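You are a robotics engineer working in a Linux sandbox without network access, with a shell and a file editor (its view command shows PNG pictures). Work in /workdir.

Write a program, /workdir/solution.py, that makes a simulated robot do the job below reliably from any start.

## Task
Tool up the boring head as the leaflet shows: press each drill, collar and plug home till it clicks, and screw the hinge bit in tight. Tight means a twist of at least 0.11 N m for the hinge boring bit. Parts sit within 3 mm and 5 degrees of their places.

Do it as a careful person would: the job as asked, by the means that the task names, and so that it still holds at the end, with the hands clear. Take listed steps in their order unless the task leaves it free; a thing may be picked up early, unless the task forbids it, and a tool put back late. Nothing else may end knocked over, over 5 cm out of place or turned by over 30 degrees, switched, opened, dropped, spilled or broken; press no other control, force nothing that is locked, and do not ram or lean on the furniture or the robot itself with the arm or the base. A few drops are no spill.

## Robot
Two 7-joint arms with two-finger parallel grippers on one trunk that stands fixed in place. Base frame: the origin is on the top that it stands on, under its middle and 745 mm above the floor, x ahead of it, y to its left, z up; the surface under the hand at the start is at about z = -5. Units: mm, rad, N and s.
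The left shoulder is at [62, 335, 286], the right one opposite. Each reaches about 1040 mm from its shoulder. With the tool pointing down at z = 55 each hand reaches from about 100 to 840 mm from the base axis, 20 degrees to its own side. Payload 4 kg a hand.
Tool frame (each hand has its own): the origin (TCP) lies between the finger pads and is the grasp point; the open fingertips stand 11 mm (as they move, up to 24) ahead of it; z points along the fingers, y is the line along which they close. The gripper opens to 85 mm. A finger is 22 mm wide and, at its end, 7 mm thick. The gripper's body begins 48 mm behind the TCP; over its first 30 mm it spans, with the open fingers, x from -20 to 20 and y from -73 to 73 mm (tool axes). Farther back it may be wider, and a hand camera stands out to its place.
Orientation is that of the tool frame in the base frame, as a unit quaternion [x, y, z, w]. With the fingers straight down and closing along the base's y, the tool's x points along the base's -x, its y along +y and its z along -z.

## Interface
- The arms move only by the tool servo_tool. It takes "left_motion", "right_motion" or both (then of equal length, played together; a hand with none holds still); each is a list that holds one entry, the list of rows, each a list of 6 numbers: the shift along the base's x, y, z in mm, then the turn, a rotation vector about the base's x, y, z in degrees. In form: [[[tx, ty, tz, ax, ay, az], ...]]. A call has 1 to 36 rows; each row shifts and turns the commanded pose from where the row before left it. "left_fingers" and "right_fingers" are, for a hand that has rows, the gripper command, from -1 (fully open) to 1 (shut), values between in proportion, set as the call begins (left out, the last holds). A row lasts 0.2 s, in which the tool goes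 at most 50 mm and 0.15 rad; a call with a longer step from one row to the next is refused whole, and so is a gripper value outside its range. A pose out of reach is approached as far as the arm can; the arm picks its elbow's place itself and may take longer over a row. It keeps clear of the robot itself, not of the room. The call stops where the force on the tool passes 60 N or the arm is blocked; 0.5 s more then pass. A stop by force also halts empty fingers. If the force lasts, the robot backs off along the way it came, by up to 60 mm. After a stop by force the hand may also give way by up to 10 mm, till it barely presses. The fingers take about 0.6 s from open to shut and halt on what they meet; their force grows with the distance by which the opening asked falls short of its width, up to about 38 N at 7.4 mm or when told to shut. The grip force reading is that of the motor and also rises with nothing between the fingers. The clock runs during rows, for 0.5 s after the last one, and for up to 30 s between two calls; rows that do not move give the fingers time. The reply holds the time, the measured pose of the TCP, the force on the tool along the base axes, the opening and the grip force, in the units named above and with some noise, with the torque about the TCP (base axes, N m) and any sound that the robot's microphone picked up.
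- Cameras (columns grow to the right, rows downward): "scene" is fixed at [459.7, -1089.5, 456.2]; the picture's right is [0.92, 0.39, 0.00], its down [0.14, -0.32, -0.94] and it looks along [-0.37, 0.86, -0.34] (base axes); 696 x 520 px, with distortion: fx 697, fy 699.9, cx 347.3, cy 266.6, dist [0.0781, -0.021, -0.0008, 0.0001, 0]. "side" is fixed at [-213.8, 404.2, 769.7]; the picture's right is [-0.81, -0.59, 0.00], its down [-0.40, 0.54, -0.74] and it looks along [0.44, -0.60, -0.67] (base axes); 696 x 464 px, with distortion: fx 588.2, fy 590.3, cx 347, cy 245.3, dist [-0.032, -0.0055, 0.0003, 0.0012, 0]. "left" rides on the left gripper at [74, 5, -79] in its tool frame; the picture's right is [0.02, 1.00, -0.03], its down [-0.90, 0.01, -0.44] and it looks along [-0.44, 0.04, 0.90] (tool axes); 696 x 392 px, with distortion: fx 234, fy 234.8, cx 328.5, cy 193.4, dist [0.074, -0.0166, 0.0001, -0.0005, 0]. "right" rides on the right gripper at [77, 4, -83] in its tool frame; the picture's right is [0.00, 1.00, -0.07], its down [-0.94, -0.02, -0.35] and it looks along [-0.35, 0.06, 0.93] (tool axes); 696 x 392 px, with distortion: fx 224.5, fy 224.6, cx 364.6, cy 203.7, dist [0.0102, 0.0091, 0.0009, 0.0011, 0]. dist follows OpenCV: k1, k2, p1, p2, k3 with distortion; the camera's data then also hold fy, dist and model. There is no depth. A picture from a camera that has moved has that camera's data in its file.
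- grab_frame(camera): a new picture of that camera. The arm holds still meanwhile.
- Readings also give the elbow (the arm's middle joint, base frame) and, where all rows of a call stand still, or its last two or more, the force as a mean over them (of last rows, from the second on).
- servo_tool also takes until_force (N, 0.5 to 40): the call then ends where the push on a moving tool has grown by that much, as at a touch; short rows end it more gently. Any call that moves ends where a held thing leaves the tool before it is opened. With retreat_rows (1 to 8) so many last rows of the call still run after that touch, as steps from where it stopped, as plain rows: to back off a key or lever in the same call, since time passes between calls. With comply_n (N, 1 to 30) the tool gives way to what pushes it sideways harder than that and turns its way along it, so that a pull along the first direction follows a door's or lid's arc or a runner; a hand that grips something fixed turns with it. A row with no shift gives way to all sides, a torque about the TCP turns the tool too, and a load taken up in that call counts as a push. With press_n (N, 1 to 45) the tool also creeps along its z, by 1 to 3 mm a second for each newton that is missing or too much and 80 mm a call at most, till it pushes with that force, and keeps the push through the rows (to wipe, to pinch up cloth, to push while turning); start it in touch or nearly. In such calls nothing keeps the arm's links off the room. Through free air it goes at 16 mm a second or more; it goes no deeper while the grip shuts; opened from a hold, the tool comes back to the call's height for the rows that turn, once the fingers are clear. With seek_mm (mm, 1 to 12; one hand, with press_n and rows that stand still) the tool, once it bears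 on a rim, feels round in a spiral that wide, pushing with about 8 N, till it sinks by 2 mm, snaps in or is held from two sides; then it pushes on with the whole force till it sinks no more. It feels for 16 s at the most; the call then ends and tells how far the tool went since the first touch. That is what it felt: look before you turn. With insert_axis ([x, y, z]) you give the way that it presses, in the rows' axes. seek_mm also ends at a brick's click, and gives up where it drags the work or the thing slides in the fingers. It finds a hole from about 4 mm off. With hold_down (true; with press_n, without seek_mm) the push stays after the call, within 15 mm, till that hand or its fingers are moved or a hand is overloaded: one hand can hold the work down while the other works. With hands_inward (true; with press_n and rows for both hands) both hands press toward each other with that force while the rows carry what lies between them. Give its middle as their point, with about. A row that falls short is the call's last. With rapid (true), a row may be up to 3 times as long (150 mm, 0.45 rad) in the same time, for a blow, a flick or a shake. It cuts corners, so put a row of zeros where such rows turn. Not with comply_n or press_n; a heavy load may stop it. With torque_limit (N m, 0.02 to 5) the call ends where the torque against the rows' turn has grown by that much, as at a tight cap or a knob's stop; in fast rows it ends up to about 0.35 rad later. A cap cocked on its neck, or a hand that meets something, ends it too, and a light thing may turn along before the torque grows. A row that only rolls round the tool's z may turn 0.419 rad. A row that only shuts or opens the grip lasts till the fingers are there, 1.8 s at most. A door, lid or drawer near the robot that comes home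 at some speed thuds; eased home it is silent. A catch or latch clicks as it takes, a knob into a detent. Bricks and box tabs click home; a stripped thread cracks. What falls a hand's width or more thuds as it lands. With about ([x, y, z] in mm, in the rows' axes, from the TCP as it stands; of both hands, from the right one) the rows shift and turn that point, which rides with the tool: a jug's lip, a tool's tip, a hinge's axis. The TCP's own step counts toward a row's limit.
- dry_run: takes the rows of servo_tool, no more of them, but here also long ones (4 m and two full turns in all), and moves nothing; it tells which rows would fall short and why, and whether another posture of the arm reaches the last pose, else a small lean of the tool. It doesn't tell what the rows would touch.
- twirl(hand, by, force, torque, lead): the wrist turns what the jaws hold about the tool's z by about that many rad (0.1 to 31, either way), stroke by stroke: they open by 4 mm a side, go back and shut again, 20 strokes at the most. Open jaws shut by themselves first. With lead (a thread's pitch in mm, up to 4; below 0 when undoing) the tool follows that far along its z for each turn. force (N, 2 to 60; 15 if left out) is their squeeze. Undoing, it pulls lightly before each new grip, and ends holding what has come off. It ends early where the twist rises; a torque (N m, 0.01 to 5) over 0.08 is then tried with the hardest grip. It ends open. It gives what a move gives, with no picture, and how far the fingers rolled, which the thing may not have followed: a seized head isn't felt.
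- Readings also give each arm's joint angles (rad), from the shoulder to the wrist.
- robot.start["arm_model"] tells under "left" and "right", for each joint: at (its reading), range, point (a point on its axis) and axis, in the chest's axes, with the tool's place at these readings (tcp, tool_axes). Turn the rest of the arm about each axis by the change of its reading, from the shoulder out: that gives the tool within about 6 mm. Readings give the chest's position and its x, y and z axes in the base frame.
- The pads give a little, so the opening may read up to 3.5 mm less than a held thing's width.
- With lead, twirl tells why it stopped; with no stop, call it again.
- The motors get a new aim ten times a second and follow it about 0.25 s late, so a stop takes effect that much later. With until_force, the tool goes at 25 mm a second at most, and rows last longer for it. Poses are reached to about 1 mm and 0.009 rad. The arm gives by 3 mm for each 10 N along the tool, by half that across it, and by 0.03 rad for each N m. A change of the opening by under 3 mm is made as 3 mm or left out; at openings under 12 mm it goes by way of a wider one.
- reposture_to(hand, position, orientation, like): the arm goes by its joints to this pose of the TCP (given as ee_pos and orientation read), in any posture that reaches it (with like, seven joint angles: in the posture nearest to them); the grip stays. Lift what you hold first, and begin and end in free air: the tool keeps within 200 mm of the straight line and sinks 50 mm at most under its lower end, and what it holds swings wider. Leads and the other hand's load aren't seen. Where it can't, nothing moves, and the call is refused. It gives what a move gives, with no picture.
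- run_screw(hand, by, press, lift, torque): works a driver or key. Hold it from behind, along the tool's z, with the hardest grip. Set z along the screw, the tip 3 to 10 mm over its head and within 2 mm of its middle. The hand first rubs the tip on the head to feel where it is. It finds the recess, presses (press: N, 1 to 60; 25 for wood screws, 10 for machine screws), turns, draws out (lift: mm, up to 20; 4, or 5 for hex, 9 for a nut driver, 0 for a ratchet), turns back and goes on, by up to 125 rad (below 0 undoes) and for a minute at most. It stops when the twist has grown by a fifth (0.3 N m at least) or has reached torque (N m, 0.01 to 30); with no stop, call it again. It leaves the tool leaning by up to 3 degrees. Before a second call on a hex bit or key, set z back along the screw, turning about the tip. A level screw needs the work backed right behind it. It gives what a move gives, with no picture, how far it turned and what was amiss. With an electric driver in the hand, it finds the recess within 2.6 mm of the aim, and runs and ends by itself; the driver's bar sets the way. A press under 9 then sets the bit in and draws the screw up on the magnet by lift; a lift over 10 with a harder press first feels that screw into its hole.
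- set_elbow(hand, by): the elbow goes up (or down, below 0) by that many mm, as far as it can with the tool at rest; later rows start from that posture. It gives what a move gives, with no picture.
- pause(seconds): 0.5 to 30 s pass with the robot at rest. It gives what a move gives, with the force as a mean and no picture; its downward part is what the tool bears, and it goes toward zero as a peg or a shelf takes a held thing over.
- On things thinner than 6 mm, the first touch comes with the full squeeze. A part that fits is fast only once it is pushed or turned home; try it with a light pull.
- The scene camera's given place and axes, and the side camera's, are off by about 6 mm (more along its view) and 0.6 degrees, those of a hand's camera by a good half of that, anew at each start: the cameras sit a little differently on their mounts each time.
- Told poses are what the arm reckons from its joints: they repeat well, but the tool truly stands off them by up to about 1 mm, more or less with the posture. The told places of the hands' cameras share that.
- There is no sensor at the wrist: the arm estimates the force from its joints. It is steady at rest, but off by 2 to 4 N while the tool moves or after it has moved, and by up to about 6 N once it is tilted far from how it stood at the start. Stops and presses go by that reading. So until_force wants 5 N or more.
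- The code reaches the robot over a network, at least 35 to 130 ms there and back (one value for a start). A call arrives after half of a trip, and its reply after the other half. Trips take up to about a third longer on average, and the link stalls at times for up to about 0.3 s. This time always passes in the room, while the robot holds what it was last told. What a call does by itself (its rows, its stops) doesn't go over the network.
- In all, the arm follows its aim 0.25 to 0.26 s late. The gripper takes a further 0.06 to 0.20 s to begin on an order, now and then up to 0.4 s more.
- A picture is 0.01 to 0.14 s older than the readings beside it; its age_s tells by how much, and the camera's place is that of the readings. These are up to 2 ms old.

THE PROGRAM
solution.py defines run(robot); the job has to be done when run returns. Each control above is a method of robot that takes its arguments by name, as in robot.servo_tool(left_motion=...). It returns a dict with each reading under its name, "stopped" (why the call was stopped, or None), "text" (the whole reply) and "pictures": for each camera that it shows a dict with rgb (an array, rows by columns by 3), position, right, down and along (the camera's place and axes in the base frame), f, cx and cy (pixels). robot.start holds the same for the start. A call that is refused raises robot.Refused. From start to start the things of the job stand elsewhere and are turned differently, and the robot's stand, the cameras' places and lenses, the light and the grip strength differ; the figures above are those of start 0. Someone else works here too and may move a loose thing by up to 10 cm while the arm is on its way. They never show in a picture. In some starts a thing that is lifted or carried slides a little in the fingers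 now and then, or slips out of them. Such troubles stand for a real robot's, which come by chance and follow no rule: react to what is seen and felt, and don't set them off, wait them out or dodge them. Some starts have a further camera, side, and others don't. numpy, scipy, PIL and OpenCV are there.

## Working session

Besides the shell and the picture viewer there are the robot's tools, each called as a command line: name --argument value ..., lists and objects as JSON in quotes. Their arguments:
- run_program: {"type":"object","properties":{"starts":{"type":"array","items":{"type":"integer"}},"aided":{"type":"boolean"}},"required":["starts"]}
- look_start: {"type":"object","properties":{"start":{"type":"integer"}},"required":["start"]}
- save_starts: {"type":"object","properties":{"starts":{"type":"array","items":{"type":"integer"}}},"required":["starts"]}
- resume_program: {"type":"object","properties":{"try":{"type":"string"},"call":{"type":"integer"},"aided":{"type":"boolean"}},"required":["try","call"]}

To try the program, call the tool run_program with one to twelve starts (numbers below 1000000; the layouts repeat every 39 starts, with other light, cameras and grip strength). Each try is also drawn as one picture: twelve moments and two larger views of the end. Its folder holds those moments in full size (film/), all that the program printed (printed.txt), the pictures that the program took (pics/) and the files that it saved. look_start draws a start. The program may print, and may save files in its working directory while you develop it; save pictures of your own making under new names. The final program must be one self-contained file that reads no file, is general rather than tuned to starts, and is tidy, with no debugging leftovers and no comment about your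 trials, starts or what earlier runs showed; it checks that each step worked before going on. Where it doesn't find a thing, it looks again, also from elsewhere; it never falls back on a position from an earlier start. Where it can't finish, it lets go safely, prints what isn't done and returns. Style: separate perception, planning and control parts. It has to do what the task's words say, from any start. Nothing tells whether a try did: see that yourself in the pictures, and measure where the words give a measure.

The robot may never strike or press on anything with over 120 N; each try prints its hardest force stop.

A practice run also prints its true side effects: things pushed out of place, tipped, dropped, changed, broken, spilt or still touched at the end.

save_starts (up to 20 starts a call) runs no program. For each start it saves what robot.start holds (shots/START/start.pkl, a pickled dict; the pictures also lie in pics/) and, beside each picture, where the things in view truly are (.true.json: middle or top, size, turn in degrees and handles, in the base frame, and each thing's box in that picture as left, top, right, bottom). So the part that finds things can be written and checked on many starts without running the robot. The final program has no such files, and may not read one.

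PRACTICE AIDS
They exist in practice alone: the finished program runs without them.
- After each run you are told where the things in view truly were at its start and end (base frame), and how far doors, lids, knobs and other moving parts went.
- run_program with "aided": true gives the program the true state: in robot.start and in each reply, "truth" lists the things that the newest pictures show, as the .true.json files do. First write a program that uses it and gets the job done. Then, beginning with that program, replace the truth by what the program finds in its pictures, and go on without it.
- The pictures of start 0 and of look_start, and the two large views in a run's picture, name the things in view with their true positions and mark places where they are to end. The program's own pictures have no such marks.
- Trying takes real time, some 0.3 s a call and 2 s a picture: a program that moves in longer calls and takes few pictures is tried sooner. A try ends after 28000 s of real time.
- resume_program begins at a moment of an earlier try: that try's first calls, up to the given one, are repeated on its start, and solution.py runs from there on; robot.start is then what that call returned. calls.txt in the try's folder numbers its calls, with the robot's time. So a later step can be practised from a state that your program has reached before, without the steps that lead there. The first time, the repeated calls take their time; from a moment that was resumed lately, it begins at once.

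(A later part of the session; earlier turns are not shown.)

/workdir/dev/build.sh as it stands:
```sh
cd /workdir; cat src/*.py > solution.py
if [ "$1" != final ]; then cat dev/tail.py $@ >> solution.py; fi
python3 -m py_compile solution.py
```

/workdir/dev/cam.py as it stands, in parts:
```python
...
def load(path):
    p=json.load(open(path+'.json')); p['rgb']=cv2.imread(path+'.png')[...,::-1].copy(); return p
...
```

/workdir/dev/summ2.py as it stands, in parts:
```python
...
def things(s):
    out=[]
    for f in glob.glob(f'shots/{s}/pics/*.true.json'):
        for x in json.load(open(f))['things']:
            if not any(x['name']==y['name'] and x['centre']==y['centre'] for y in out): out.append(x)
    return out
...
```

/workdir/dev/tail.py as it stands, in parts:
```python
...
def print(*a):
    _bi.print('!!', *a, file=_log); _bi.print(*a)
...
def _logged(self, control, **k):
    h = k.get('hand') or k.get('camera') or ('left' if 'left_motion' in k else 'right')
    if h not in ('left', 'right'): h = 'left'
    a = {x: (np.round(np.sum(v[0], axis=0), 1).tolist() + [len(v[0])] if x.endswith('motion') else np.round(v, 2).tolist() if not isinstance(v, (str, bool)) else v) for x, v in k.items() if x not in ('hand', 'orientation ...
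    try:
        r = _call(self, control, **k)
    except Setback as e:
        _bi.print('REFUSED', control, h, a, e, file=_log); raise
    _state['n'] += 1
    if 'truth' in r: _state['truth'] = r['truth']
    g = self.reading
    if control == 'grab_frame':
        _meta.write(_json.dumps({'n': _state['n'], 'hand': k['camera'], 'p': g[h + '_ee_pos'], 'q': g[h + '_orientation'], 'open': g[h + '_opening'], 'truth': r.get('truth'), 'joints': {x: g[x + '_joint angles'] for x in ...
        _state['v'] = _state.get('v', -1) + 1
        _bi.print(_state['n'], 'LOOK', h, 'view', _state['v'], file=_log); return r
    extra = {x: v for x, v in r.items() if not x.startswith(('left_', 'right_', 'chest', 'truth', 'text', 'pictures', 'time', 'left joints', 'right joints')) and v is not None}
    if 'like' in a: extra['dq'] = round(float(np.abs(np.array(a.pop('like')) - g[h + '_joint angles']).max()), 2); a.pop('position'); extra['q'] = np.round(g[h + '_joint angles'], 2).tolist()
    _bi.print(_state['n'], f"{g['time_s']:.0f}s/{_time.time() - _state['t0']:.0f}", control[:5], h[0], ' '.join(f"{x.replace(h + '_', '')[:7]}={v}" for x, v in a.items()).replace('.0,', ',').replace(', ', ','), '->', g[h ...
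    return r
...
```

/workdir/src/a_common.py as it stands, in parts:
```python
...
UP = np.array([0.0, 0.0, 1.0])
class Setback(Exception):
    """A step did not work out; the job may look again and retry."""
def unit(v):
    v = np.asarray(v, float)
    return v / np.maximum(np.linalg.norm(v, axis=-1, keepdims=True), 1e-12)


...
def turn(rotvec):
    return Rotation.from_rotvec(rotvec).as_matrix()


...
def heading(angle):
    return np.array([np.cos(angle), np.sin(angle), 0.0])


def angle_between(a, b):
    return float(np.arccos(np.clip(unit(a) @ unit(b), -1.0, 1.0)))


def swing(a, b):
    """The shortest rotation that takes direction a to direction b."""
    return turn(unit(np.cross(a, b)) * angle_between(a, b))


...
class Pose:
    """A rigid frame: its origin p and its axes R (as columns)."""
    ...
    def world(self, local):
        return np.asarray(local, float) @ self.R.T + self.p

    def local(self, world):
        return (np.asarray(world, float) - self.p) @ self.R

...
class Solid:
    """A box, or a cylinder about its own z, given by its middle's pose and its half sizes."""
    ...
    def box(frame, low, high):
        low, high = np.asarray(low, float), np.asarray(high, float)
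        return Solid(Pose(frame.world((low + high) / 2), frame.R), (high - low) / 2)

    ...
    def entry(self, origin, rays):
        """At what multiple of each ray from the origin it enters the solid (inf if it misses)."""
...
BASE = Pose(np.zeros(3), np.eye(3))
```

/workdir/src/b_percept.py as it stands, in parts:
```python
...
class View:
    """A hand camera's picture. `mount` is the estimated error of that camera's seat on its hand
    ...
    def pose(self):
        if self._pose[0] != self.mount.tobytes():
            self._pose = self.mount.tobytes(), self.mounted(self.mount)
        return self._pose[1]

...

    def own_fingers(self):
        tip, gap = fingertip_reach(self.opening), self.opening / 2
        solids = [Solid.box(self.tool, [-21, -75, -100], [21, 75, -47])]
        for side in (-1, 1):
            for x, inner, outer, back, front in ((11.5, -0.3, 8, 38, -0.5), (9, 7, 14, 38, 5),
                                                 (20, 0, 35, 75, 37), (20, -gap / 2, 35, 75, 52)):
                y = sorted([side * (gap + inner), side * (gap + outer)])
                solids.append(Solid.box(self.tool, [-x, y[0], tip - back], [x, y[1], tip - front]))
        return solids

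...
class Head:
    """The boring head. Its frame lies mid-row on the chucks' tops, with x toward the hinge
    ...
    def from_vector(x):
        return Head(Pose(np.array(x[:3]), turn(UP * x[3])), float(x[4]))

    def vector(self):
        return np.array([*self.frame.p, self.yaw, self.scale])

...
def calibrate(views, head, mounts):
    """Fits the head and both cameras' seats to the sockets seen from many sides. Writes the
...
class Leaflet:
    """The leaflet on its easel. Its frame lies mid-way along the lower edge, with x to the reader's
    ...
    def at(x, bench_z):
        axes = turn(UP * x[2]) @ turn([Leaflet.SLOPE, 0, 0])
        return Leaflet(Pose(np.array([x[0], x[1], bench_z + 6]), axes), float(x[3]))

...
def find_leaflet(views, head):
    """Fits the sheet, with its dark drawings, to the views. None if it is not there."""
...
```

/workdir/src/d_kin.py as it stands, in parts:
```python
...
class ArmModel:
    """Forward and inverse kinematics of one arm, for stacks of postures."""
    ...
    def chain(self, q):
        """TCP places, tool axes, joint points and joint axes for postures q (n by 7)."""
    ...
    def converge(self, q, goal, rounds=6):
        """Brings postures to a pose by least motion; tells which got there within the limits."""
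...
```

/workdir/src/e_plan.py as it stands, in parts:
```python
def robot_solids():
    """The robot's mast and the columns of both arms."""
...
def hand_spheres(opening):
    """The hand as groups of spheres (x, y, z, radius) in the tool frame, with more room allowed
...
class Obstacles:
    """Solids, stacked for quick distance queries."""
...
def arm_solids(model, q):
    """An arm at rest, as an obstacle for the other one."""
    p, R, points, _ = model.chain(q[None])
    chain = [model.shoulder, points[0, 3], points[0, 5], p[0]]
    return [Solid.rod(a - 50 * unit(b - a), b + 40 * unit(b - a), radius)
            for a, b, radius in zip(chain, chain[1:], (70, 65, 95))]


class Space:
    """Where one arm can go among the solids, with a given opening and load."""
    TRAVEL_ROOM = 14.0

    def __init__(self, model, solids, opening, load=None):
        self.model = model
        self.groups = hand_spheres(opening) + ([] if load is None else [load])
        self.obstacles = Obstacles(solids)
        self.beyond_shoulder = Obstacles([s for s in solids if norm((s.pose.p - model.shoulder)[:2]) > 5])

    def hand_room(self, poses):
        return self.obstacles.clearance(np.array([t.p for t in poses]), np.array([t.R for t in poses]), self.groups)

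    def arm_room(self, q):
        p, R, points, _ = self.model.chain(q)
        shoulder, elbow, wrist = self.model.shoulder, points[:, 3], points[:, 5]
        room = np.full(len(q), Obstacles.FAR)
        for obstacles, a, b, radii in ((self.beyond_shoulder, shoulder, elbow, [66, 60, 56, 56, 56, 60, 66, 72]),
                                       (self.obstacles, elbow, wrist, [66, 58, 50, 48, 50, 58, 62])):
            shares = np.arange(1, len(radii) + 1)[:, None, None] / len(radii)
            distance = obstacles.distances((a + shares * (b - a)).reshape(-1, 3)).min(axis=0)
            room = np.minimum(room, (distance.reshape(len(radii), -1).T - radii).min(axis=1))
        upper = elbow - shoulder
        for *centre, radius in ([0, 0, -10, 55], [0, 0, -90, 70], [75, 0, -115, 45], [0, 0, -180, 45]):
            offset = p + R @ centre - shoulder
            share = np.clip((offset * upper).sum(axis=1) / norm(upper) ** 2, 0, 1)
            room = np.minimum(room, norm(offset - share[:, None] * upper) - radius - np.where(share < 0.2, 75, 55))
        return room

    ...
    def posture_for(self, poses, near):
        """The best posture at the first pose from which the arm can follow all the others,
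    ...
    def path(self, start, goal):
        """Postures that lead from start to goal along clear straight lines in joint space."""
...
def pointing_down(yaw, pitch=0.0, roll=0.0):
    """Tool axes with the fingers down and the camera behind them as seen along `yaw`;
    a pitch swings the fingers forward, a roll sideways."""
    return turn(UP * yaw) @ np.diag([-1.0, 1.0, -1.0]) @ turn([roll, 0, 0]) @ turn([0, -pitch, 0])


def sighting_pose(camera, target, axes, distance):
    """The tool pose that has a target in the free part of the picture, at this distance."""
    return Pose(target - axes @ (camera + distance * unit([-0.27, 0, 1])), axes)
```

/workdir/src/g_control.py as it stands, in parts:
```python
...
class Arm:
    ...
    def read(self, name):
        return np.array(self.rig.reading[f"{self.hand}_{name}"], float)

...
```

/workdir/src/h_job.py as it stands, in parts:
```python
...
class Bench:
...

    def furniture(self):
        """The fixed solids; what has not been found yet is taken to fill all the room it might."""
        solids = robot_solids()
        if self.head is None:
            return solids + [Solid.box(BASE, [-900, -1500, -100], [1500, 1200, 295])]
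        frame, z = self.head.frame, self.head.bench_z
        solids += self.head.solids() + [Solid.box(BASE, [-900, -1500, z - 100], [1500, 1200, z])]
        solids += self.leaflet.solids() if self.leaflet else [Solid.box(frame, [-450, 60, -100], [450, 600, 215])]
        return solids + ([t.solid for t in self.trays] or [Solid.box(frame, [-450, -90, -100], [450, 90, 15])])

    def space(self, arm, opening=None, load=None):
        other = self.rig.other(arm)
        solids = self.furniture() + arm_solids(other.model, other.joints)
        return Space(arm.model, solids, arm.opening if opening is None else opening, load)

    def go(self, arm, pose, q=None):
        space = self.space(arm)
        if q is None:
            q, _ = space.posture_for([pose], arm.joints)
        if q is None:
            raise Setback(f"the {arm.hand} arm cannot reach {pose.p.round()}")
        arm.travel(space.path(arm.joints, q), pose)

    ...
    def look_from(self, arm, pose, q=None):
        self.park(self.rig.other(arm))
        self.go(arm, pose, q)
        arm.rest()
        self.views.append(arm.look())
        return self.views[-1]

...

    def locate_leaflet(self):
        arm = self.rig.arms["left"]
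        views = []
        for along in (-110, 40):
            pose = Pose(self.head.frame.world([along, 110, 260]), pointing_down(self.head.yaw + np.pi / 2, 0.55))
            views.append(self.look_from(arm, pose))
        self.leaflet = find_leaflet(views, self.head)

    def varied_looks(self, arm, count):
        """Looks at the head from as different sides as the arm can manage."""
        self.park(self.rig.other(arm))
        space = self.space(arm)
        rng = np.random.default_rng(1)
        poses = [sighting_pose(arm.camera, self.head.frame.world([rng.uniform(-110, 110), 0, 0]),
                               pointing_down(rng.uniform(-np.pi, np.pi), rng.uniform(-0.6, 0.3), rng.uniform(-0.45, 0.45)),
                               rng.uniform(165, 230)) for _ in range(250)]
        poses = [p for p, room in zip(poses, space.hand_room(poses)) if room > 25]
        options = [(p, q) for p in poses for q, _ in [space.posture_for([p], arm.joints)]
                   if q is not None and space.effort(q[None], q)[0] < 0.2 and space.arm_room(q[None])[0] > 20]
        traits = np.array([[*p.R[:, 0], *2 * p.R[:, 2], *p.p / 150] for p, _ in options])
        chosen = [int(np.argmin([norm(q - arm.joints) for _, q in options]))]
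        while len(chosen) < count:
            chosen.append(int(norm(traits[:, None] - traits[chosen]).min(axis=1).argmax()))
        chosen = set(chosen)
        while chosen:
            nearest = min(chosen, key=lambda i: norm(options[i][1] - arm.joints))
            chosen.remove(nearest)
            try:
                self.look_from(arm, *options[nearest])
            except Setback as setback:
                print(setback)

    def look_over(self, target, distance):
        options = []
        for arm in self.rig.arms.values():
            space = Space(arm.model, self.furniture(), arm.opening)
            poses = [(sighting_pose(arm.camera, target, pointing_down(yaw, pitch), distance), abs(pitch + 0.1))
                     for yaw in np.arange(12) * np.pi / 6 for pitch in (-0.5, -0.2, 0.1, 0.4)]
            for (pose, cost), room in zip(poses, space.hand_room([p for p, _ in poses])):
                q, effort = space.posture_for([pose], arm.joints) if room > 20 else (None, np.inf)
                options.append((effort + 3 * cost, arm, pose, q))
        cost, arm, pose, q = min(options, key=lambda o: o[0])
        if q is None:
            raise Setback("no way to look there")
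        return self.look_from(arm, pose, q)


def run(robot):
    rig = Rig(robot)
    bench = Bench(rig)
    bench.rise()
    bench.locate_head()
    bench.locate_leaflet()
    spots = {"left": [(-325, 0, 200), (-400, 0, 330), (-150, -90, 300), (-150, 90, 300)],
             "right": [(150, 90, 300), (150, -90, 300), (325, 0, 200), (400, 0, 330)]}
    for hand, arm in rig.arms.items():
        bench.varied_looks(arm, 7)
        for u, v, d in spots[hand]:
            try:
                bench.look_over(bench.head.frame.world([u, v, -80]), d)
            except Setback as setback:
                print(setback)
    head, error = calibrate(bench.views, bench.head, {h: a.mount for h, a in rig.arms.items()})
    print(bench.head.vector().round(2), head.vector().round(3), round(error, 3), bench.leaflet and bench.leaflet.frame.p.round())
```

run_program --starts '[1,4,5]' --aided true

```text
start 1: the program crashed; ended at 5 s after 4 calls; force stops 0; side effects: none; picture: runs/007_start1/film.png
truly, at the start (base frame, mm): thin black drill middle [97.0, 128.0, 40.0], turned -83.0 degrees; thin orange drill middle [190.0, -618.0, 40.0], turned -83.0 degrees; thin black drill middle [156.0, 136.0, 40.0], turned -83.0 degrees; thin orange drill middle [184.0, -567.0, 40.0], turned -83.0 degrees; thin black drill middle [162.0, 85.0, 40.0], turned -83.0 degrees; thick black drill middle [110.0, 27.0, 40.0], turned -83.0 degrees; thick orange drill middle [236.0, -509.0, 40.0], turned -83.0 degrees; countersink collar middle [233.0, -578.0, 29.0], turned 115.0 degrees; countersink collar middle [233.0, -620.0, 29.0], turned -84.0 degrees; blanking plug middle [164.0, -65.0, 15.0], turned -179.0 degrees; blanking plug middle [238.0, -207.0, 6.0],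 turned 99.0 degrees; hinge boring bit middle [101.0, 194.0, 9.0], turned 128.0 degrees; boring head leaflet middle [414.0, -101.0, 124.0], turned -79.0 degrees
truly, at the end (base frame, mm): thin black drill middle [97.0, 128.0, 40.0], turned -83.0 degrees; thin orange drill middle [190.0, -618.0, 40.0], turned -83.0 degrees; thin black drill middle [156.0, 136.0, 40.0], turned -83.0 degrees; thin orange drill middle [184.0, -567.0, 40.0], turned -83.0 degrees; thin black drill middle [162.0, 85.0, 40.0], turned -83.0 degrees; thick black drill middle [110.0, 27.0, 40.0], turned -83.0 degrees; thick orange drill middle [236.0, -509.0, 40.0], turned -83.0 degrees; countersink collar middle [233.0, -578.0, 29.0], turned 115.0 degrees; countersink collar middle [233.0, -620.0, 29.0], turned -84.0 degrees; blanking plug middle [164.0, -65.0, 15.0], turned -179.0 degrees; blanking plug middle [238.0, -207.0, 6.0], turned 99.0 degrees; hinge boring bit middle [101.0, 194.0, 9.0], turned 128.0 degrees; boring head leaflet middle [414.0, -101.0, 124.0], turned -79.0 degrees
Traceback (most recent call last):
  File "solution.py", line 909, in run
    bench.locate_head()
    ~~~~~~~~~~~~~~~~~^^
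  File "solution.py", line 852, in locate_head
    view = self.look_from(arm, Pose(np.array([x, y, 335.0]), pointing_down(yaw)))
  File "solution.py", line 837, in look_from
    self.park(self.rig.other(arm))
    ~~~~~~~~~^^^^^^^^^^^^^^^^^^^^^
  File "solution.py", line 834, in park
    self.go(arm, pose, space.posture_for([pose], plain)[0])
    ~~~~~~~^^^^^^^^^^^^^^^^^^^^^^^^^^^^^^^^^^^^^^^^^^^^^^^^
  File "solution.py", line 824, in go
    raise Setback(f"the {arm.hand} arm cannot reach {pose.p.round()}")
<run_path>.Setback: the right arm cannot reach [ 170. -760.  345.]

start 4: the program crashed; ended at 5 s after 4 calls; force stops 0; side effects: none; picture: runs/007_start4/film.png
truly, at the start (base frame, mm): thin black drill middle [434.0, -396.0, 40.0], turned -53.0 degrees; thin orange drill middle [402.0, -352.0, 40.0], turned -53.0 degrees; thin black drill middle [-20.0, 213.0, 40.0], turned -53.0 degrees; thin orange drill middle [31.0, 252.0, 40.0], turned -53.0 degrees; thin black drill middle [420.0, -270.0, 40.0], turned -53.0 degrees; thick black drill middle [46.0, 125.0, 40.0], turned -53.0 degrees; thick orange drill middle [64.0, 208.0, 40.0], turned -53.0 degrees; countersink collar middle [449.0, -331.0, 28.0], turned -103.0 degrees; countersink collar middle [367.0, -298.0, 28.0], turned 116.0 degrees; blanking plug middle [8.0, 96.0, 3.0], turned -6.0 degrees; blanking plug middle [536.0, -382.0, 3.0], turned -132.0 degrees; hinge boring bit middle [-60.0, 246.0, 16.0], turned 138.0 degrees; boring head leaflet middle [380.0, 122.0, 121.0], turned -52.0 degrees
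truly, at the end (base frame, mm): thin black drill middle [434.0, -396.0, 40.0], turned -53.0 degrees; thin orange drill middle [402.0, -352.0, 40.0], turned -53.0 degrees; thin black drill middle [-20.0, 213.0, 40.0], turned -53.0 degrees; thin orange drill middle [31.0, 252.0, 40.0], turned -53.0 degrees; thin black drill middle [420.0, -270.0, 40.0], turned -53.0 degrees; thick black drill middle [46.0, 125.0, 40.0], turned -53.0 degrees; thick orange drill middle [64.0, 208.0, 40.0], turned -53.0 degrees; countersink collar middle [449.0, -331.0, 28.0], turned -103.0 degrees; countersink collar middle [367.0, -298.0, 28.0], turned 116.0 degrees; blanking plug middle [8.0, 96.0, 3.0], turned -6.0 degrees; blanking plug middle [536.0, -382.0, 3.0], turned -132.0 degrees; hinge boring bit middle [-60.0, 246.0, 16.0], turned 138.0 degrees; boring head leaflet middle [380.0, 122.0, 121.0], turned -52.0 degrees
Traceback (most recent call last):
  File "solution.py", line 909, in run
    bench.locate_head()
    ~~~~~~~~~~~~~~~~~^^
  File "solution.py", line 852, in locate_head
    view = self.look_from(arm, Pose(np.array([x, y, 335.0]), pointing_down(yaw)))
  File "solution.py", line 837, in look_from
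    self.park(self.rig.other(arm))
    ~~~~~~~~~^^^^^^^^^^^^^^^^^^^^^
  File "solution.py", line 834, in park
    self.go(arm, pose, space.posture_for([pose], plain)[0])
    ~~~~~~~^^^^^^^^^^^^^^^^^^^^^^^^^^^^^^^^^^^^^^^^^^^^^^^^
  File "solution.py", line 824, in go
    raise Setback(f"the {arm.hand} arm cannot reach {pose.p.round()}")
<run_path>.Setback: the right arm cannot reach [ 170. -760.  345.]

start 5: the program crashed; ended at 5 s after 4 calls; force stops 0; side effects: none; picture: runs/007_start5/film.png
truly, at the start (base frame, mm): thin black drill middle [244.0, -557.0, 36.0], turned -85.0 degrees; thin orange drill middle [185.0, 144.0, 36.0], turned -85.0 degrees; thin black drill middle [248.0, -610.0, 36.0], turned -85.0 degrees; thin orange drill middle [246.0, 149.0, 36.0], turned -85.0 degrees; thin black drill middle [194.0, 38.0, 36.0], turned -85.0 degrees; thick black drill middle [301.0, -498.0, 36.0], turned -85.0 degrees; thick orange drill middle [251.0, 96.0, 36.0], turned -85.0 degrees; countersink collar middle [387.0, -530.0, 0.0], turned -65.0 degrees; countersink collar middle [299.0, -589.0, 25.0], turned -2.0 degrees; blanking plug middle [346.0, -259.0, 0.0], turned -75.0 degrees; blanking plug middle [375.0, -204.0, 0.0], turned -3.0 degrees; hinge boring bit middle [110.0, -133.0, 3.0], turned 136.0 degrees; boring head leaflet middle [544.0, -312.0, 134.0], turned -84.0 degrees
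truly, at the end (base frame, mm): thin black drill middle [244.0, -557.0, 36.0], turned -85.0 degrees; thin orange drill middle [185.0, 144.0, 36.0], turned -85.0 degrees; thin black drill middle [248.0, -610.0, 36.0], turned -85.0 degrees; thin orange drill middle [246.0, 149.0, 36.0], turned -85.0 degrees; thin black drill middle [194.0, 38.0, 36.0], turned -85.0 degrees; thick black drill middle [301.0, -498.0, 36.0], turned -85.0 degrees; thick orange drill middle [251.0, 96.0, 36.0], turned -85.0 degrees; countersink collar middle [387.0, -530.0, 0.0], turned -65.0 degrees; countersink collar middle [299.0, -589.0, 25.0], turned -2.0 degrees; blanking plug middle [346.0, -259.0, 0.0], turned -75.0 degrees; blanking plug middle [375.0, -204.0, 0.0], turned -3.0 degrees; hinge boring bit middle [110.0, -133.0, 3.0], turned 136.0 degrees; boring head leaflet middle [544.0, -312.0, 134.0], turned -84.0 degrees
Traceback (most recent call last):
  File "solution.py", line 909, in run
    bench.locate_head()
    ~~~~~~~~~~~~~~~~~^^
  File "solution.py", line 852, in locate_head
    view = self.look_from(arm, Pose(np.array([x, y, 335.0]), pointing_down(yaw)))
  File "solution.py", line 837, in look_from
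    self.park(self.rig.other(arm))
    ~~~~~~~~~^^^^^^^^^^^^^^^^^^^^^
  File "solution.py", line 834, in park
    self.go(arm, pose, space.posture_for([pose], plain)[0])
    ~~~~~~~^^^^^^^^^^^^^^^^^^^^^^^^^^^^^^^^^^^^^^^^^^^^^^^^
  File "solution.py", line 824, in go
    raise Setback(f"the {arm.hand} arm cannot reach {pose.p.round()}")
<run_path>.Setback: the right arm cannot reach [ 170. -760.  345.]
```

```bash
cd /workdir; python3 - <<'E'
s=open('src/h_job.py').read()
s=s.replace("""[Solid.box(BASE, [-900, -1500, -100], [1500, 1200, 295])]""","""[Solid.box(BASE, [-900, -1500, -100], [1500, 1200, 150]),
                             Solid.box(BASE, [250, -1500, -100], [1500, 1200, 295])]""")
s=s.replace("""[Solid.box(frame, [-450, 60, -100], [450, 600, 215])]""","""[Solid.box(frame, [-450, 150, -100], [450, 600, 215])]""")
open('src/h_job.py','w').write(s)
E
cat > dev/fake0.py <<'E'
import pickle,sys,glob,time,traceback
sys.path.insert(0,'dev');from summ2 import things
exec(''.join(open(f).read() for f in sorted(glob.glob('src/*.py'))))
np.set_printoptions(suppress=True,precision=2,linewidth=200)
class Fake:
    class Refused(Exception):pass
    def __init__(s,n):
        s.start=pickle.load(open(f'shots/{n}/start.pkl','rb'));s.M={h:ArmModel(s.start,h) for h in('left','right')}
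        s.q={h:np.array(s.start[h+'_joint angles']) for h in s.M};s.o={h:85. for h in s.M};s.t=0;s.n=0
    def rep(s):
        s.n+=1;r={'stopped':None,'time_s':s.t}
        for h in s.M:
            P=s.M[h].pose(s.q[h]);r.update({h+'_ee_pos':P.p,h+'_orientation':Rotation.from_matrix(P.R).as_quat(),h+'_joint angles':s.q[h],h+'_opening':s.o[h],h+'_force':[0,0,0]})
        return r
    def reposture_to(s,hand,position,orientation,like):
        s.t+=np.abs(np.array(like)-s.q[hand]).max();s.q[hand]=np.array(like);return s.rep()
    def servo_tool(s,**k):
        for h in s.M:
            if h+'_fingers' in k:s.o[h]=(1-k[h+'_fingers'])*42.5
            for r in k.get(h+'_motion',[[]])[0]:
                P=s.M[h].pose(s.q[h]);q,ok=s.M[h].converge(s.q[h][None],Pose(P.p+r[:3],turn(np.radians(r[3:]))@P.R))
                if ok[0]:s.q[h]=q[0]
                else: print('short',h,q)
        return s.rep()
    def grab_frame(s,camera): return {'pictures':s.start['pictures']}
for n in map(int,sys.argv[1:]):
    t=things(n);D=np.array([x['centre'] for x in t if 'drill' in x['name']]);an=np.radians(t[0]['yaw']);B=turn(UP*an);L=D@B;o=B@((L.max(0)+L.min(0))/2);sc=t[0]['size'][2]/81
    H=Head.from_vector([o[0],o[1],t[0]['foot_top_z'][0]+84*sc,an,sc])
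    lf=[x for x in t if 'leaf' in x['name']]
    if not lf: continue
    lf=lf[0];a=np.radians(lf['yaw']);c=np.array(lf['centre'])-heading(a+np.pi/2)*lf['size'][1]/2
    LF=Leaflet.at([c[0],c[1],a,lf['size'][0]/400],H.bench_z)
    find_head=lambda *a:H;find_leaflet=lambda *a:LF;calibrate=lambda *a:(H,0)
    f=Fake(n);t0=time.time()
    try: run(f)
    except Exception: print(traceback.format_exc()[-300:])
    print(n,f.n,round(f.t,1),round(time.time()-t0,1))
E
python3 dev/fake0.py $(seq 0 38) | grep -v "^\[" | tr '\n' ';' | cut -c1-3000
```

```text
no way to look there;no way to look there;0 66 33.0 2.4;no way to look there;no way to look there;1 64 29.1 2.0;no way to look there;no way to look there;2 69 29.9 2.8;no way to look there;no way to look there;3 71 36.6 2.8;try: run(f);         ~~~^^^;  File "<string>", line 911, in run;  File "<string>", line 864, in locate_leaflet;  File "<string>", line 839, in look_from;  File "<string>", line 826, in go;  File "<string>", line 657, in path;  File "<string>", line 677, in _explore;Setback: no clear way for the arm;;4 9 2.5 0.6;no way to look there;no way to look there;5 68 35.7 2.4;no way to look there;no way to look there;6 62 29.6 2.3;no way to look there;no way to look there;7 68 34.7 2.5;no way to look there;no way to look there;8 77 45.6 2.7;  File "/workdir/dev/fake0.py", line 35, in <module>;    try: run(f);         ~~~^^^;  File "<string>", line 911, in run;  File "<string>", line 864, in locate_leaflet;  File "<string>", line 839, in look_from;  File "<string>", line 825, in go;Setback: the left arm cannot reach [ 388. -308.  347.];;9 9 5.7 0.0;no way to look there;no way to look there;10 79 43.1 3.8;no way to look there;no way to look there;11 68 32.0 2.8;no way to look there;no way to look there;12 82 36.9 4.0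;no way to look there;no way to look there;13 72 42.6 2.7;no way to look there;no way to look there;14 61 31.3 2.7;no way to look there;no way to look there;15 69 31.6 3.3;no way to look there;no way to look there;16 85 41.9 5.9;no way to look there;no way to look there;17 80 42.0 4.0;no way to look there;no way to look there;18 68 36.1 2.6;no way to look there;no way to look there;19 68 34.3 2.8;no way to look there;no way to look there;20 69 36.7 3.1;try: run(f);         ~~~^^^;  File "<string>", line 911, in run;  File "<string>", line 864, in locate_leaflet;  File "<string>", line 839, in look_from;  File "<string>", line 826, in go;  File "<string>", line 657, in path;  File "<string>", line 677, in _explore;Setback: no clear way for the arm;;21 8 5.9 0.8;no way to look there;no way to look there;22 67 36.5 2.7;no way to look there;no way to look there;23 68 38.7 2.7;no way to look there;no way to look there;24 64 33.6 2.5;  File "/workdir/dev/fake0.py", line 35, in <module>;    try: run(f);         ~~~^^^;  File "<string>", line 911, in run;  File "<string>", line 864, in locate_leaflet;  File "<string>", line 839, in look_from;  File "<string>", line 825, in go;Setback: the left arm cannot reach [ 294. -307.  342.];;25 9 6.0 0.1;try: run(f);         ~~~^^^;  File "<string>", line 911, in run;  File "<string>", line 864, in locate_leaflet;  File "<string>", line 839, in look_from;  File "<string>", line 826, in go;  File "<string>", line 657, in path;  File "<string>", line 677, in _explore;Setback: no clear way for the arm;;27 8 5.8 0.6;try: run(f);         ~~~^^^;  File "<string>", line 911, in run;  File "<string>", line 864, in locate_leaflet;  File "<string>", line 839, in look_from;  File "<string>", line 826, in g
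```

```bash
cd /workdir; python3 - <<'E'
s=open('src/h_job.py').read()
a=s.index("    def locate_leaflet");b=s.index("    def varied_looks")
s=s[:a]+'''    def locate_leaflet(self):
        frame = self.head.frame
        for along in (-90, 70):
            self.look_at(frame.world([along, 230, 20]), 380, frame.R @ [0, -0.6, 0.8])
        self.leaflet = find_leaflet(self.views[-3:], self.head)

'''+s[b:]
a=s.index("    def look_over");b=s.index("def run(")
s=s[:a]+'''    def look_at(self, target, distance, side=UP, arms=None):
        """Takes a picture of a place, from about this distance and as nearly from `side` as can be."""
        sides = [unit(side)] + [unit(heading(a) * np.tan(lean) + UP) for lean in (0.25, 0.55, 0.85)
                                for a in np.arange(8) * np.pi / 4 + lean]
        sides = [s for s in sides if all(solid.entry(target + distance * s, -s) > distance - 25 for solid in self.furniture())]
        options = []
        for arm in arms or self.rig.arms.values():
            space = Space(arm.model, self.furniture(), arm.opening)
            poses, costs = [], []
            for s in sides or [UP]:
                for yaw in np.arange(10) * np.pi / 5:
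                    axes = swing(pointing_down(yaw) @ SIGHT, -s) @ pointing_down(yaw)
                    for factor in (1.0, 1.25):
                        poses.append(sighting_pose(arm.camera, target, axes, distance * factor))
                        costs.append(4 * angle_between(s, side) + 6 * (factor - 1) + angle_between(axes[:, 2], -UP))
            options += [(cost, arm, space, pose) for cost, pose, room in zip(costs, poses, space.hand_room(poses)) if room > 18]
        plans = []
        for cost, arm, space, pose in sorted(options, key=lambda o: o[0]):
            if len(plans) > 3 and cost + 0.5 > min(p[0] for p in plans):
                break
            q, effort = space.posture_for([pose], arm.joints)
            if q is not None:
                plans.append((cost + effort, arm, pose, q))
        for _, arm, pose, q in sorted(plans, key=lambda p: p[0])[:4]:
            try:
                return self.look_from(arm, pose, q)
            except Setback as setback:
                print(setback)
        raise Setback(f"no way to look at {target.round()}")


'''+s[b:]
s=s.replace("bench.look_over(","bench.look_at(").replace("0, 200), (-400","0, 220), (-400").replace("(325, 0, 200)","(325, 0, 220)")
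open('src/h_job.py','w').write(s)
s=open('src/e_plan.py').read()
s=s.replace("distance * unit([-0.27, 0, 1])","distance * SIGHT").replace("def sighting_pose","SIGHT = unit([-0.27, 0, 1])\n\n\ndef sighting_pose")
open('src/e_plan.py','w').write(s)
E
python3 dev/fake0.py $(seq 0 38) | grep -v "^\[" | tr '\n' ';' | cut -c1-1500; sh dev/build.sh
```

```text
0 77 38.0 2.7;1 73 35.2 2.5;2 71 28.5 3.1;3 73 37.1 3.8;the left arm cannot reach [330. 640. 345.];the left arm cannot reach [330. 640. 345.];the left arm cannot reach [330. 640. 345.];no clear way for the arm;Traceback (most recent call last):;  File "/workdir/dev/fake0.py", line 35, in <module>;    try: run(f);         ~~~^^^;  File "<string>", line 928, in run;  File "<string>", line 865, in locate_leaflet;  File "<string>", line 920, in look_at;Setback: no way to look at [362. 138. 104.];;4 9 2.5 0.8;5 75 36.5 2.8;6 72 37.9 2.8;7 76 40.5 3.1;8 83 49.6 3.2;9 76 39.8 2.8;10 87 46.6 4.8;11 70 31.0 3.3;12 95 43.1 4.8;13 83 49.2 3.1;14 74 38.4 2.9;15 83 39.7 2.8;16 91 47.2 6.7;17 89 44.1 4.6;18 74 38.6 2.9;19 74 39.4 3.0;20 79 38.5 3.4;no clear way for the arm;no clear way for the arm;no clear way for the arm;no clear way for the arm;Traceback (most recent call last):;  File "/workdir/dev/fake0.py", line 35, in <module>;    try: run(f);         ~~~^^^;  File "<string>", line 928, in run;  File "<string>", line 865, in locate_leaflet;  File "<string>", line 920, in look_at;Setback: no way to look at [378.  53.  99.];;21 8 5.9 5.1;22 74 40.4 3.0;23 69 36.9 2.8;24 75 37.9 3.1;25 75 42.6 2.5;the left arm cannot reach [330. 640. 345.];the left arm cannot reach [330. 640. 345.];the left arm cannot reach [330. 640. 345.];the left arm cannot reach [330. 640. 345.];Traceback (most recent call last):;  File "/workdir/dev/fake0.py",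 line 35, in <module>;    try: run(f);         ~~~^^^;  
```

```bash
cd /workdir; python3 - <<'E'
s=open('src/h_job.py').read()
a=s.index("    def furniture");b=s.index("    def go(")
s=s[:a]+'''    def furniture(self):
        """The large solids that have been found."""
        solids = robot_solids() + [tray.solid for tray in self.trays]
        if self.head:
            z = self.head.bench_z
            solids += self.head.solids() + [Solid.box(BASE, [-900, -1500, z - 100], [1500, 1200, z])]
        return solids + (self.leaflet.solids() if self.leaflet else [])

    def unexplored(self):
        """The room that things not yet found might fill."""
        if not self.head:
            return [Solid.box(BASE, [-900, -1500, -100], [1500, 1200, 295])]
        solids = [] if self.leaflet else [Solid.box(self.head.frame, [-450, 110, -100], [450, 600, 215])]
        return solids + ([] if self.parts else [Solid.box(self.head.frame, [-450, -90, -100], [450, 90, 10])])

    def space(self, arm, opening=None, load=None, alone=False):
        other = self.rig.other(arm)
        solids = self.furniture() + ([] if alone else arm_solids(other.model, other.joints))
        return Space(arm.model, solids, self.unexplored(), arm.opening if opening is None else opening, load)

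'''+s[b:]
s=s.replace("Space(arm.model, self.furniture(), arm.opening)","self.space(arm, alone=True)")
open('src/h_job.py','w').write(s)
s=open('src/e_plan.py').read()
s=s.replace("def __init__(self, model, solids, opening, load=None):","def __init__(self, model, solids, low_solids, opening, load=None):")
s=s.replace("""        self.obstacles = Obstacles(solids)
""","""        self.obstacles = Obstacles(solids + low_solids)
        self.large = Obstacles(solids)
""").replace("(self.obstacles, elbow, wrist","(self.large, elbow, wrist")
s=s.replace('''with a given opening and load."""''','''with a given opening and load.
    The low solids concern the hand alone."""''')
open('src/e_plan.py','w').write(s)
E
python3 dev/fake0.py $(seq 0 38) | grep -v "^\[" | grep -v "^[0-9]"| tr '\n' ';' | cut -c1-1500; sh dev/build.sh
```

```text
(no output)
```

run_program --starts '[1,4,5]' --aided true

```text
start 1: the program crashed; ended at 85 s after 60 calls; force stops 0; side effects: none; picture: runs/008_start1/film.png
truly, at the start (base frame, mm): thin black drill middle [97.0, 128.0, 40.0], turned -83.0 degrees; thin orange drill middle [190.0, -618.0, 40.0], turned -83.0 degrees; thin black drill middle [156.0, 136.0, 40.0], turned -83.0 degrees; thin orange drill middle [184.0, -567.0, 40.0], turned -83.0 degrees; thin black drill middle [162.0, 85.0, 40.0], turned -83.0 degrees; thick black drill middle [110.0, 27.0, 40.0], turned -83.0 degrees; thick orange drill middle [236.0, -509.0, 40.0], turned -83.0 degrees; countersink collar middle [233.0, -578.0, 29.0], turned 115.0 degrees; countersink collar middle [233.0, -620.0, 29.0], turned -84.0 degrees; blanking plug middle [164.0, -65.0, 15.0], turned -179.0 degrees; blanking plug middle [238.0, -207.0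, 6.0], turned 99.0 degrees; hinge boring bit middle [101.0, 194.0, 9.0], turned 128.0 degrees; boring head leaflet middle [414.0, -101.0, 124.0], turned -79.0 degrees
truly, at the end (base frame, mm): thin black drill middle [97.0, 128.0, 40.0], turned -83.0 degrees; thin orange drill middle [190.0, -618.0, 40.0], turned -83.0 degrees; thin black drill middle [156.0, 136.0, 40.0], turned -83.0 degrees; thin orange drill middle [184.0, -567.0, 40.0], turned -83.0 degrees; thin black drill middle [162.0, 85.0, 40.0], turned -83.0 degrees; thick black drill middle [110.0, 27.0, 40.0], turned -83.0 degrees; thick orange drill middle [236.0, -509.0, 40.0], turned -83.0 degrees; countersink collar middle [233.0, -578.0, 29.0], turned 115.0 degrees; countersink collar middle [233.0, -620.0, 29.0], turned -84.0 degrees; blanking plug middle [164.0, -65.0, 15.0], turned -179.0 degrees; blanking plug middle [238.0, -207.0, 6.0], turned 99.0 degrees; hinge boring bit middle [101.0, 194.0, 9.0], turned 128.0 degrees
Traceback (most recent call last):
  File "solution.py", line 938, in run
    bench.varied_looks(arm, 7)
    ~~~~~~~~~~~~~~~~~~^^^^^^^^
  File "solution.py", line 876, in varied_looks
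    self.park(self.rig.other(arm))
    ~~~~~~~~~^^^^^^^^^^^^^^^^^^^^^
  File "solution.py", line 844, in park
    self.go(arm, pose, space.posture_for([pose], plain)[0])
    ~~~~~~~^^^^^^^^^^^^^^^^^^^^^^^^^^^^^^^^^^^^^^^^^^^^^^^^
  File "solution.py", line 835, in go
    arm.travel(space.path(arm.joints, q), pose)
    ~~~~~~~~~~^^^^^^^^^^^^^^^^^^^^^^^^^^^^^^^^^
  File "solution.py", line 790, in travel
    raise Setback(f"the {self.hand} arm stopped on its way: {reply['stopped']}")
<run_path>.Setback: the left arm stopped on its way: stopped (left hand): the arm was blocked (hand on something outside); the commanded pose is now the measured one

start 4: the program crashed; ended at 103 s after 65 calls; force stops 0; side effects: none; picture: runs/008_start4/film.png
truly, at the start (base frame, mm): thin black drill middle [434.0, -396.0, 40.0], turned -53.0 degrees; thin orange drill middle [402.0, -352.0, 40.0], turned -53.0 degrees; thin black drill middle [-20.0, 213.0, 40.0], turned -53.0 degrees; thin orange drill middle [31.0, 252.0, 40.0], turned -53.0 degrees; thin black drill middle [420.0, -270.0, 40.0], turned -53.0 degrees; thick black drill middle [46.0, 125.0, 40.0], turned -53.0 degrees; thick orange drill middle [64.0, 208.0, 40.0], turned -53.0 degrees; countersink collar middle [449.0, -331.0, 28.0], turned -103.0 degrees; countersink collar middle [367.0, -298.0, 28.0], turned 116.0 degrees; blanking plug middle [8.0, 96.0, 3.0], turned -6.0 degrees; blanking plug middle [536.0, -382.0, 3.0], turned -132.0 degrees; hinge boring bit middle [-60.0, 246.0, 16.0], turned 138.0 degrees; boring head leaflet middle [380.0, 122.0, 121.0], turned -52.0 degrees
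truly, at the end (base frame, mm): thin black drill middle [434.0, -396.0, 40.0], turned -53.0 degrees; thin orange drill middle [402.0, -352.0, 40.0], turned -53.0 degrees; thin black drill middle [-20.0, 213.0, 40.0], turned -53.0 degrees; thin orange drill middle [31.0, 252.0, 40.0], turned -53.0 degrees; thin black drill middle [420.0, -270.0, 40.0], turned -53.0 degrees; thick black drill middle [46.0, 125.0, 40.0], turned -53.0 degrees; thick orange drill middle [64.0, 208.0, 40.0], turned -53.0 degrees; countersink collar middle [449.0, -331.0, 28.0], turned -103.0 degrees; countersink collar middle [367.0, -298.0, 28.0], turned 116.0 degrees; blanking plug middle [8.0, 96.0, 3.0], turned -6.0 degrees; blanking plug middle [536.0, -382.0, 3.0], turned -132.0 degrees; hinge boring bit middle [-60.0, 246.0, 16.0], turned 138.0 degrees; boring head leaflet middle [380.0, 122.0, 121.0], turned -52.0 degrees
the left arm stopped on its way: stopped (left hand): the arm was blocked (forearm on something outside); the commanded pose is now the measured one
the left arm stopped on its way: stopped (left hand): the arm was blocked (forearm on something outside); the commanded pose is now the measured one
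the left arm stopped on its way: stopped (left hand): the arm was blocked (forearm on something outside); the commanded pose is now the measured one
the left arm stopped on its way: stopped (left hand): the arm was blocked (forearm on something outside); the commanded pose is now the measured one
no way to look at [ 36. 184.   3.]
Traceback (most recent call last):
  File "solution.py", line 938, in run
    bench.varied_looks(arm, 7)
    ~~~~~~~~~~~~~~~~~~^^^^^^^^
  File "solution.py", line 876, in varied_looks
    self.park(self.rig.other(arm))
    ~~~~~~~~~^^^^^^^^^^^^^^^^^^^^^
  File "solution.py", line 844, in park
    self.go(arm, pose, space.posture_for([pose], plain)[0])
    ~~~~~~~^^^^^^^^^^^^^^^^^^^^^^^^^^^^^^^^^^^^^^^^^^^^^^^^
  File "solution.py", line 835, in go
    arm.travel(space.path(arm.joints, q), pose)
    ~~~~~~~~~~^^^^^^^^^^^^^^^^^^^^^^^^^^^^^^^^^
  File "solution.py", line 790, in travel
    raise Setback(f"the {self.hand} arm stopped on its way: {reply['stopped']}")
<run_path>.Setback: the left arm stopped on its way: stopped (left hand): the arm was blocked (forearm on something outside); the commanded pose is now the measured one

start 5: the program crashed; ended at 115 s after 59 calls; force stops 0; side effects: none; picture: runs/008_start5/film.png
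truly, at the start (base frame, mm): thin black drill middle [244.0, -557.0, 36.0], turned -85.0 degrees; thin orange drill middle [185.0, 144.0, 36.0], turned -85.0 degrees; thin black drill middle [248.0, -610.0, 36.0], turned -85.0 degrees; thin orange drill middle [246.0, 149.0, 36.0], turned -85.0 degrees; thin black drill middle [194.0, 38.0, 36.0], turned -85.0 degrees; thick black drill middle [301.0, -498.0, 36.0], turned -85.0 degrees; thick orange drill middle [251.0, 96.0, 36.0], turned -85.0 degrees; countersink collar middle [387.0, -530.0, 0.0], turned -65.0 degrees; countersink collar middle [299.0, -589.0, 25.0], turned -2.0 degrees; blanking plug middle [346.0, -259.0, 0.0], turned -75.0 degrees; blanking plug middle [375.0, -204.0, 0.0], turned -3.0 degrees; hinge boring bit middle [110.0, -133.0, 3.0], turned 136.0 degrees; boring head leaflet middle [544.0, -312.0, 134.0], turned -84.0 degrees
truly, at the end (base frame, mm): thin black drill middle [244.0, -557.0, 36.0], turned -85.0 degrees; thin orange drill middle [185.0, 144.0, 36.0], turned -85.0 degrees; thin black drill middle [248.0, -610.0, 36.0], turned -85.0 degrees; thin orange drill middle [246.0, 149.0, 36.0], turned -85.0 degrees; thin black drill middle [194.0, 38.0, 36.0], turned -85.0 degrees; thick black drill middle [301.0, -498.0, 36.0], turned -85.0 degrees; thick orange drill middle [251.0, 96.0, 36.0], turned -85.0 degrees; countersink collar middle [387.0, -530.0, 0.0], turned -65.0 degrees; countersink collar middle [299.0, -589.0, 25.0], turned -2.0 degrees; blanking plug middle [346.0, -259.0, 0.0], turned -75.0 degrees; blanking plug middle [375.0, -204.0, 0.0], turned -3.0 degrees; hinge boring bit middle [110.0, -133.0, 3.0], turned 136.0 degrees
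Traceback (most recent call last):
  File "solution.py", line 938, in run
    bench.varied_looks(arm, 7)
    ~~~~~~~~~~~~~~~~~~^^^^^^^^
  File "solution.py", line 876, in varied_looks
    self.park(self.rig.other(arm))
    ~~~~~~~~~^^^^^^^^^^^^^^^^^^^^^
  File "solution.py", line 844, in park
    self.go(arm, pose, space.posture_for([pose], plain)[0])
    ~~~~~~~^^^^^^^^^^^^^^^^^^^^^^^^^^^^^^^^^^^^^^^^^^^^^^^^
  File "solution.py", line 835, in go
    arm.travel(space.path(arm.joints, q), pose)
    ~~~~~~~~~~^^^^^^^^^^^^^^^^^^^^^^^^^^^^^^^^^
  File "solution.py", line 790, in travel
    raise Setback(f"the {self.hand} arm stopped on its way: {reply['stopped']}")
<run_path>.Setback: the left arm stopped on its way: stopped (left hand): the arm was blocked (forearm on something outside); the commanded pose is now the measured one
```

```bash
cd /workdir; for d in $(ls -d runs/* | tail -3); do echo $d; tail -4 $d/log.txt | cut -c1-150; grep -o "'dq': [0-9.]*" $d/log.txt | awk '{printf $2" "}'; echo; grep REFUSED $d/log.txt | cut -c1-400; done
```

```text
runs/008_start1
57 79s/68 repos l  -> [193.4, -116.7, 330.6] F [0.4, -0.8, 0.5] o 85.2 {'dq': 0.01, 'q': [1.43, 0.46, 0.0, 1.22, 0.23, 1.59, -2.07]}
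58 81s/69 repos l  -> [424.1, 117.5, 292.8] F [-0.5, -0.4, 1.6] o 85.2 {'dq': 0.01, 'q': [0.96, 0.53, 0.57, 1.31, -0.08, 1.64, -2.3]}
59 84s/71 repos l  -> [455.8, 401.9, 298.0] F [-0.3, -0.2, 0.9] o 85.2 {'dq': 0.01, 'q': [0.5, 0.6, 1.14, 1.4, -0.38, 1.68, -2.53]}
60 85s/73 repos l  -> [415.1, 543.5, 322.9] F [2.6, -6.5, 1.7] o 84.8 {'stopped': 'stopped (left hand): the arm was blocked (hand on something outside
0.01 0.03 0.01 0.04 0.02 0.02 0.06 0.02 0.02 0.01 0.02 0.03 0.01 0.01 0.0 0.01 0.03 0.01 0.03 0.18 0.04 0.02 0.02 0.0 0.01 0.01 0.01 0.22 
runs/008_start4
62 98s/83 repos l  -> [167.7, 64.4, 399.5] F [0.4, -2.1, 1.1] o 85.1 {'hardest press of base, trunk or arm so far': '58 N', 'stops so far': 4, 'dq': 0
63 100s/85 repos l  -> [298.2, 153.1, 345.3] F [-0.4, -0.4, 1.6] o 85.1 {'hardest press of base, trunk or arm so far': '58 N', 'stops so far': 4, 'dq'
64 103s/86 repos l  -> [376.4, 273.1, 303.7] F [-2.4, 0.6, -0.9] o 85.1 {'the left forearm leant on something, up to 57 N': '', 'hardest press of base
65 103s/87 repos l  -> [376.2, 273.2, 303.8] F [-1.8, 0.7, -1.3] o 85.1 {'stopped': 'stopped (left hand): the arm was blocked (forearm on something ou
0.02 0.04 0.01 0.03 0.02 0.02 0.01 0.03 0.02 0.01 0.01 0.03 0.04 0.01 0.09 0.01 0.01 0.01 0.06 0.02 0.41 0.5 0.5 0.5 0.01 0.02 0.06 0.07 0.04 0.02 0.0 0.03 0.02 0.03 0.72 
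runs/008_start5
56 105s/82 repos l  -> [423.6, 68.6, 230.2] F [-0.4, -0.3, 0.6] o 85.3 {'dq': 0.01, 'q': [0.61, 0.37, -0.18, 1.68, 0.28, 1.06, -0.44]}
57 109s/85 repos l  -> [495.9, 271.5, 263.7] F [-1.0, 0.0, 1.3] o 85.3 {'dq': 0.03, 'q': [-0.02, 0.35, -0.33, 1.6, 0.25, 1.2, 0.58]}
58 112s/87 repos l  -> [460.0, 480.3, 302.3] F [0.5, 0.0, 1.3] o 85.3 {'dq': 0.03, 'q': [-0.69, 0.33, -0.51, 1.52, 0.22, 1.33, 1.59]}
59 115s/90 repos l  -> [394.3, 548.3, 326.9] F [0.7, 0.9, 0.7] o 85.3 {'stopped': 'stopped (left hand): the arm was blocked (forearm on something outs
0.03 0.04 0.0 0.06 0.02 0.04 0.02 0.03 0.08 0.03 0.01 0.03 0.04 0.03 0.01 0.01 0.01 0.02 0.04 0.04 0.02 0.01 0.01 0.01 0.03 0.03 0.34 
```

```bash
cd /workdir; cat > dev/lib.py <<'E'
import pickle,re,time,sys,glob,json,os
sys.path.insert(0,'/workdir/dev')
from cam import load
exec(''.join(open(f).read() for f in sorted(glob.glob('/workdir/src/*.py'))))
np.set_printoptions(suppress=True,precision=2,linewidth=200)
def dbg(*a): pass
def load_views(d):
    M={'left':np.zeros(6),'right':np.zeros(6)}
    fs=[f[:-4] for f in sorted(glob.glob(d+'/pics/*.png'),key=lambda f:int(os.path.basename(f).split('_')[0])) if not os.path.basename(f).startswith('000_')]
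    vs=[]
    for f,l in zip(fs,open(d+'/views.jsonl')):
        m=json.loads(l);assert f.endswith(m['hand'])
        v=View(load(f),m['hand'],M[m['hand']],Pose(np.array(m['p']),Rotation.from_quat(m['q']).as_matrix()),m['open']);v.meta=m;v.file=f;vs.append(v)
    return vs,M
def sheet(ims,cols,name='view/a.png',scale=1):
    ims=[cv2.resize(i,None,fx=scale,fy=scale,interpolation=cv2.INTER_AREA if scale<1 else cv2.INTER_CUBIC) for i in ims]
    ims+=[ims[0]*0]*(-len(ims)%cols)
    cv2.imwrite('/workdir/'+name,np.vstack([np.hstack(ims[i:i+cols]) for i in range(0,len(ims),cols)])[...,::-1])
E
cat > dev/t.py <<'E'
exec(open('dev/lib.py').read())
ims=[]
for n in (1,4,5):
    d=f'runs/008_start{n}';vs,M=load_views(d)
    h0=next(h for h in (find_head(v,-5) for v in vs) if h);h,e=calibrate(vs,h0,M);print(len(vs),h0.vector(),h.vector(),h.scale,h.bench_z,e,M['left'])
    st=pickle.load(open(f'shots/{n}/start.pkl','rb'));A=ArmModel(st,'left')
    for l in open(d+'/log.txt'):
        if 'blocked' in l and "'q'" in l:
            q=np.array(eval(re.search(r"'q': (\[.*?\])",l)[1]));p,R,pts,_=A.chain(q[None])
            g=np.vstack(hand_spheres(85));c=h.frame.local(p+g[:,:3]@R[0].T)
            print(l[l.index('blocked')+8:][:10],h.frame.local(pts[0,3]),h.frame.local(pts[0,5]),(c[:,0]-g[:,3]).min())
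    ims+=[v.rgb for v in vs[:3]]+[vs[5].rgb,vs[7].rgb,vs[11].rgb]
sheet(ims,3,scale=.6)
E
python3 dev/t.py
```

```text
14 [ 166.12 -243.02   83.32   -1.46    0.92] [ 168.15 -243.27   81.45   -1.45    0.92] 0.9222675704627645 -3.403241612445214 0.063054483749454 [ 1.12  0.18  0.3  -5.43 -3.69 -2.23]
(hand on s [-490.78  213.89  530.12] [-766.8   363.18  549.35] -822.0447614840951
13 [229.09 -76.97  83.32  -0.93   1.01] [230.62 -76.04  83.5   -0.93   1.  ] 0.996796329550188 -8.20963616990501 0.0821822705205193 [ 0.71  0.43  3.75 -1.43  4.33 -8.23]
(forearm o [-230.24  194.27  563.33] [-49.21 451.18 573.24] -119.14547769648532
(forearm o [-225.97  193.73  561.1 ] [-46.68 451.89 570.12] -118.19857216040624
(forearm o [-225.06  191.82  561.05] [-49.24 452.47 565.95] -120.73302261724118
(forearm o [-225.04  191.87  561.02] [-51.45 453.99 566.86] -122.82956274198342
(forearm o [-310.45  205.89  593.89] [-139.83  451.42  496.54] -278.36858388497865
14 [ 237.93 -232.48   83.32   -1.5     0.94] [ 242.36 -232.87   78.46   -1.49    0.97] 0.9671621513740194 -10.518936706379208 0.09642432946280621 [-0.02  3.98 -0.75  0.57  2.29 -5.76]
(forearm o [-679.15  -70.69  610.59] [-750.11  230.7   556.12] -820.7032119661725
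```

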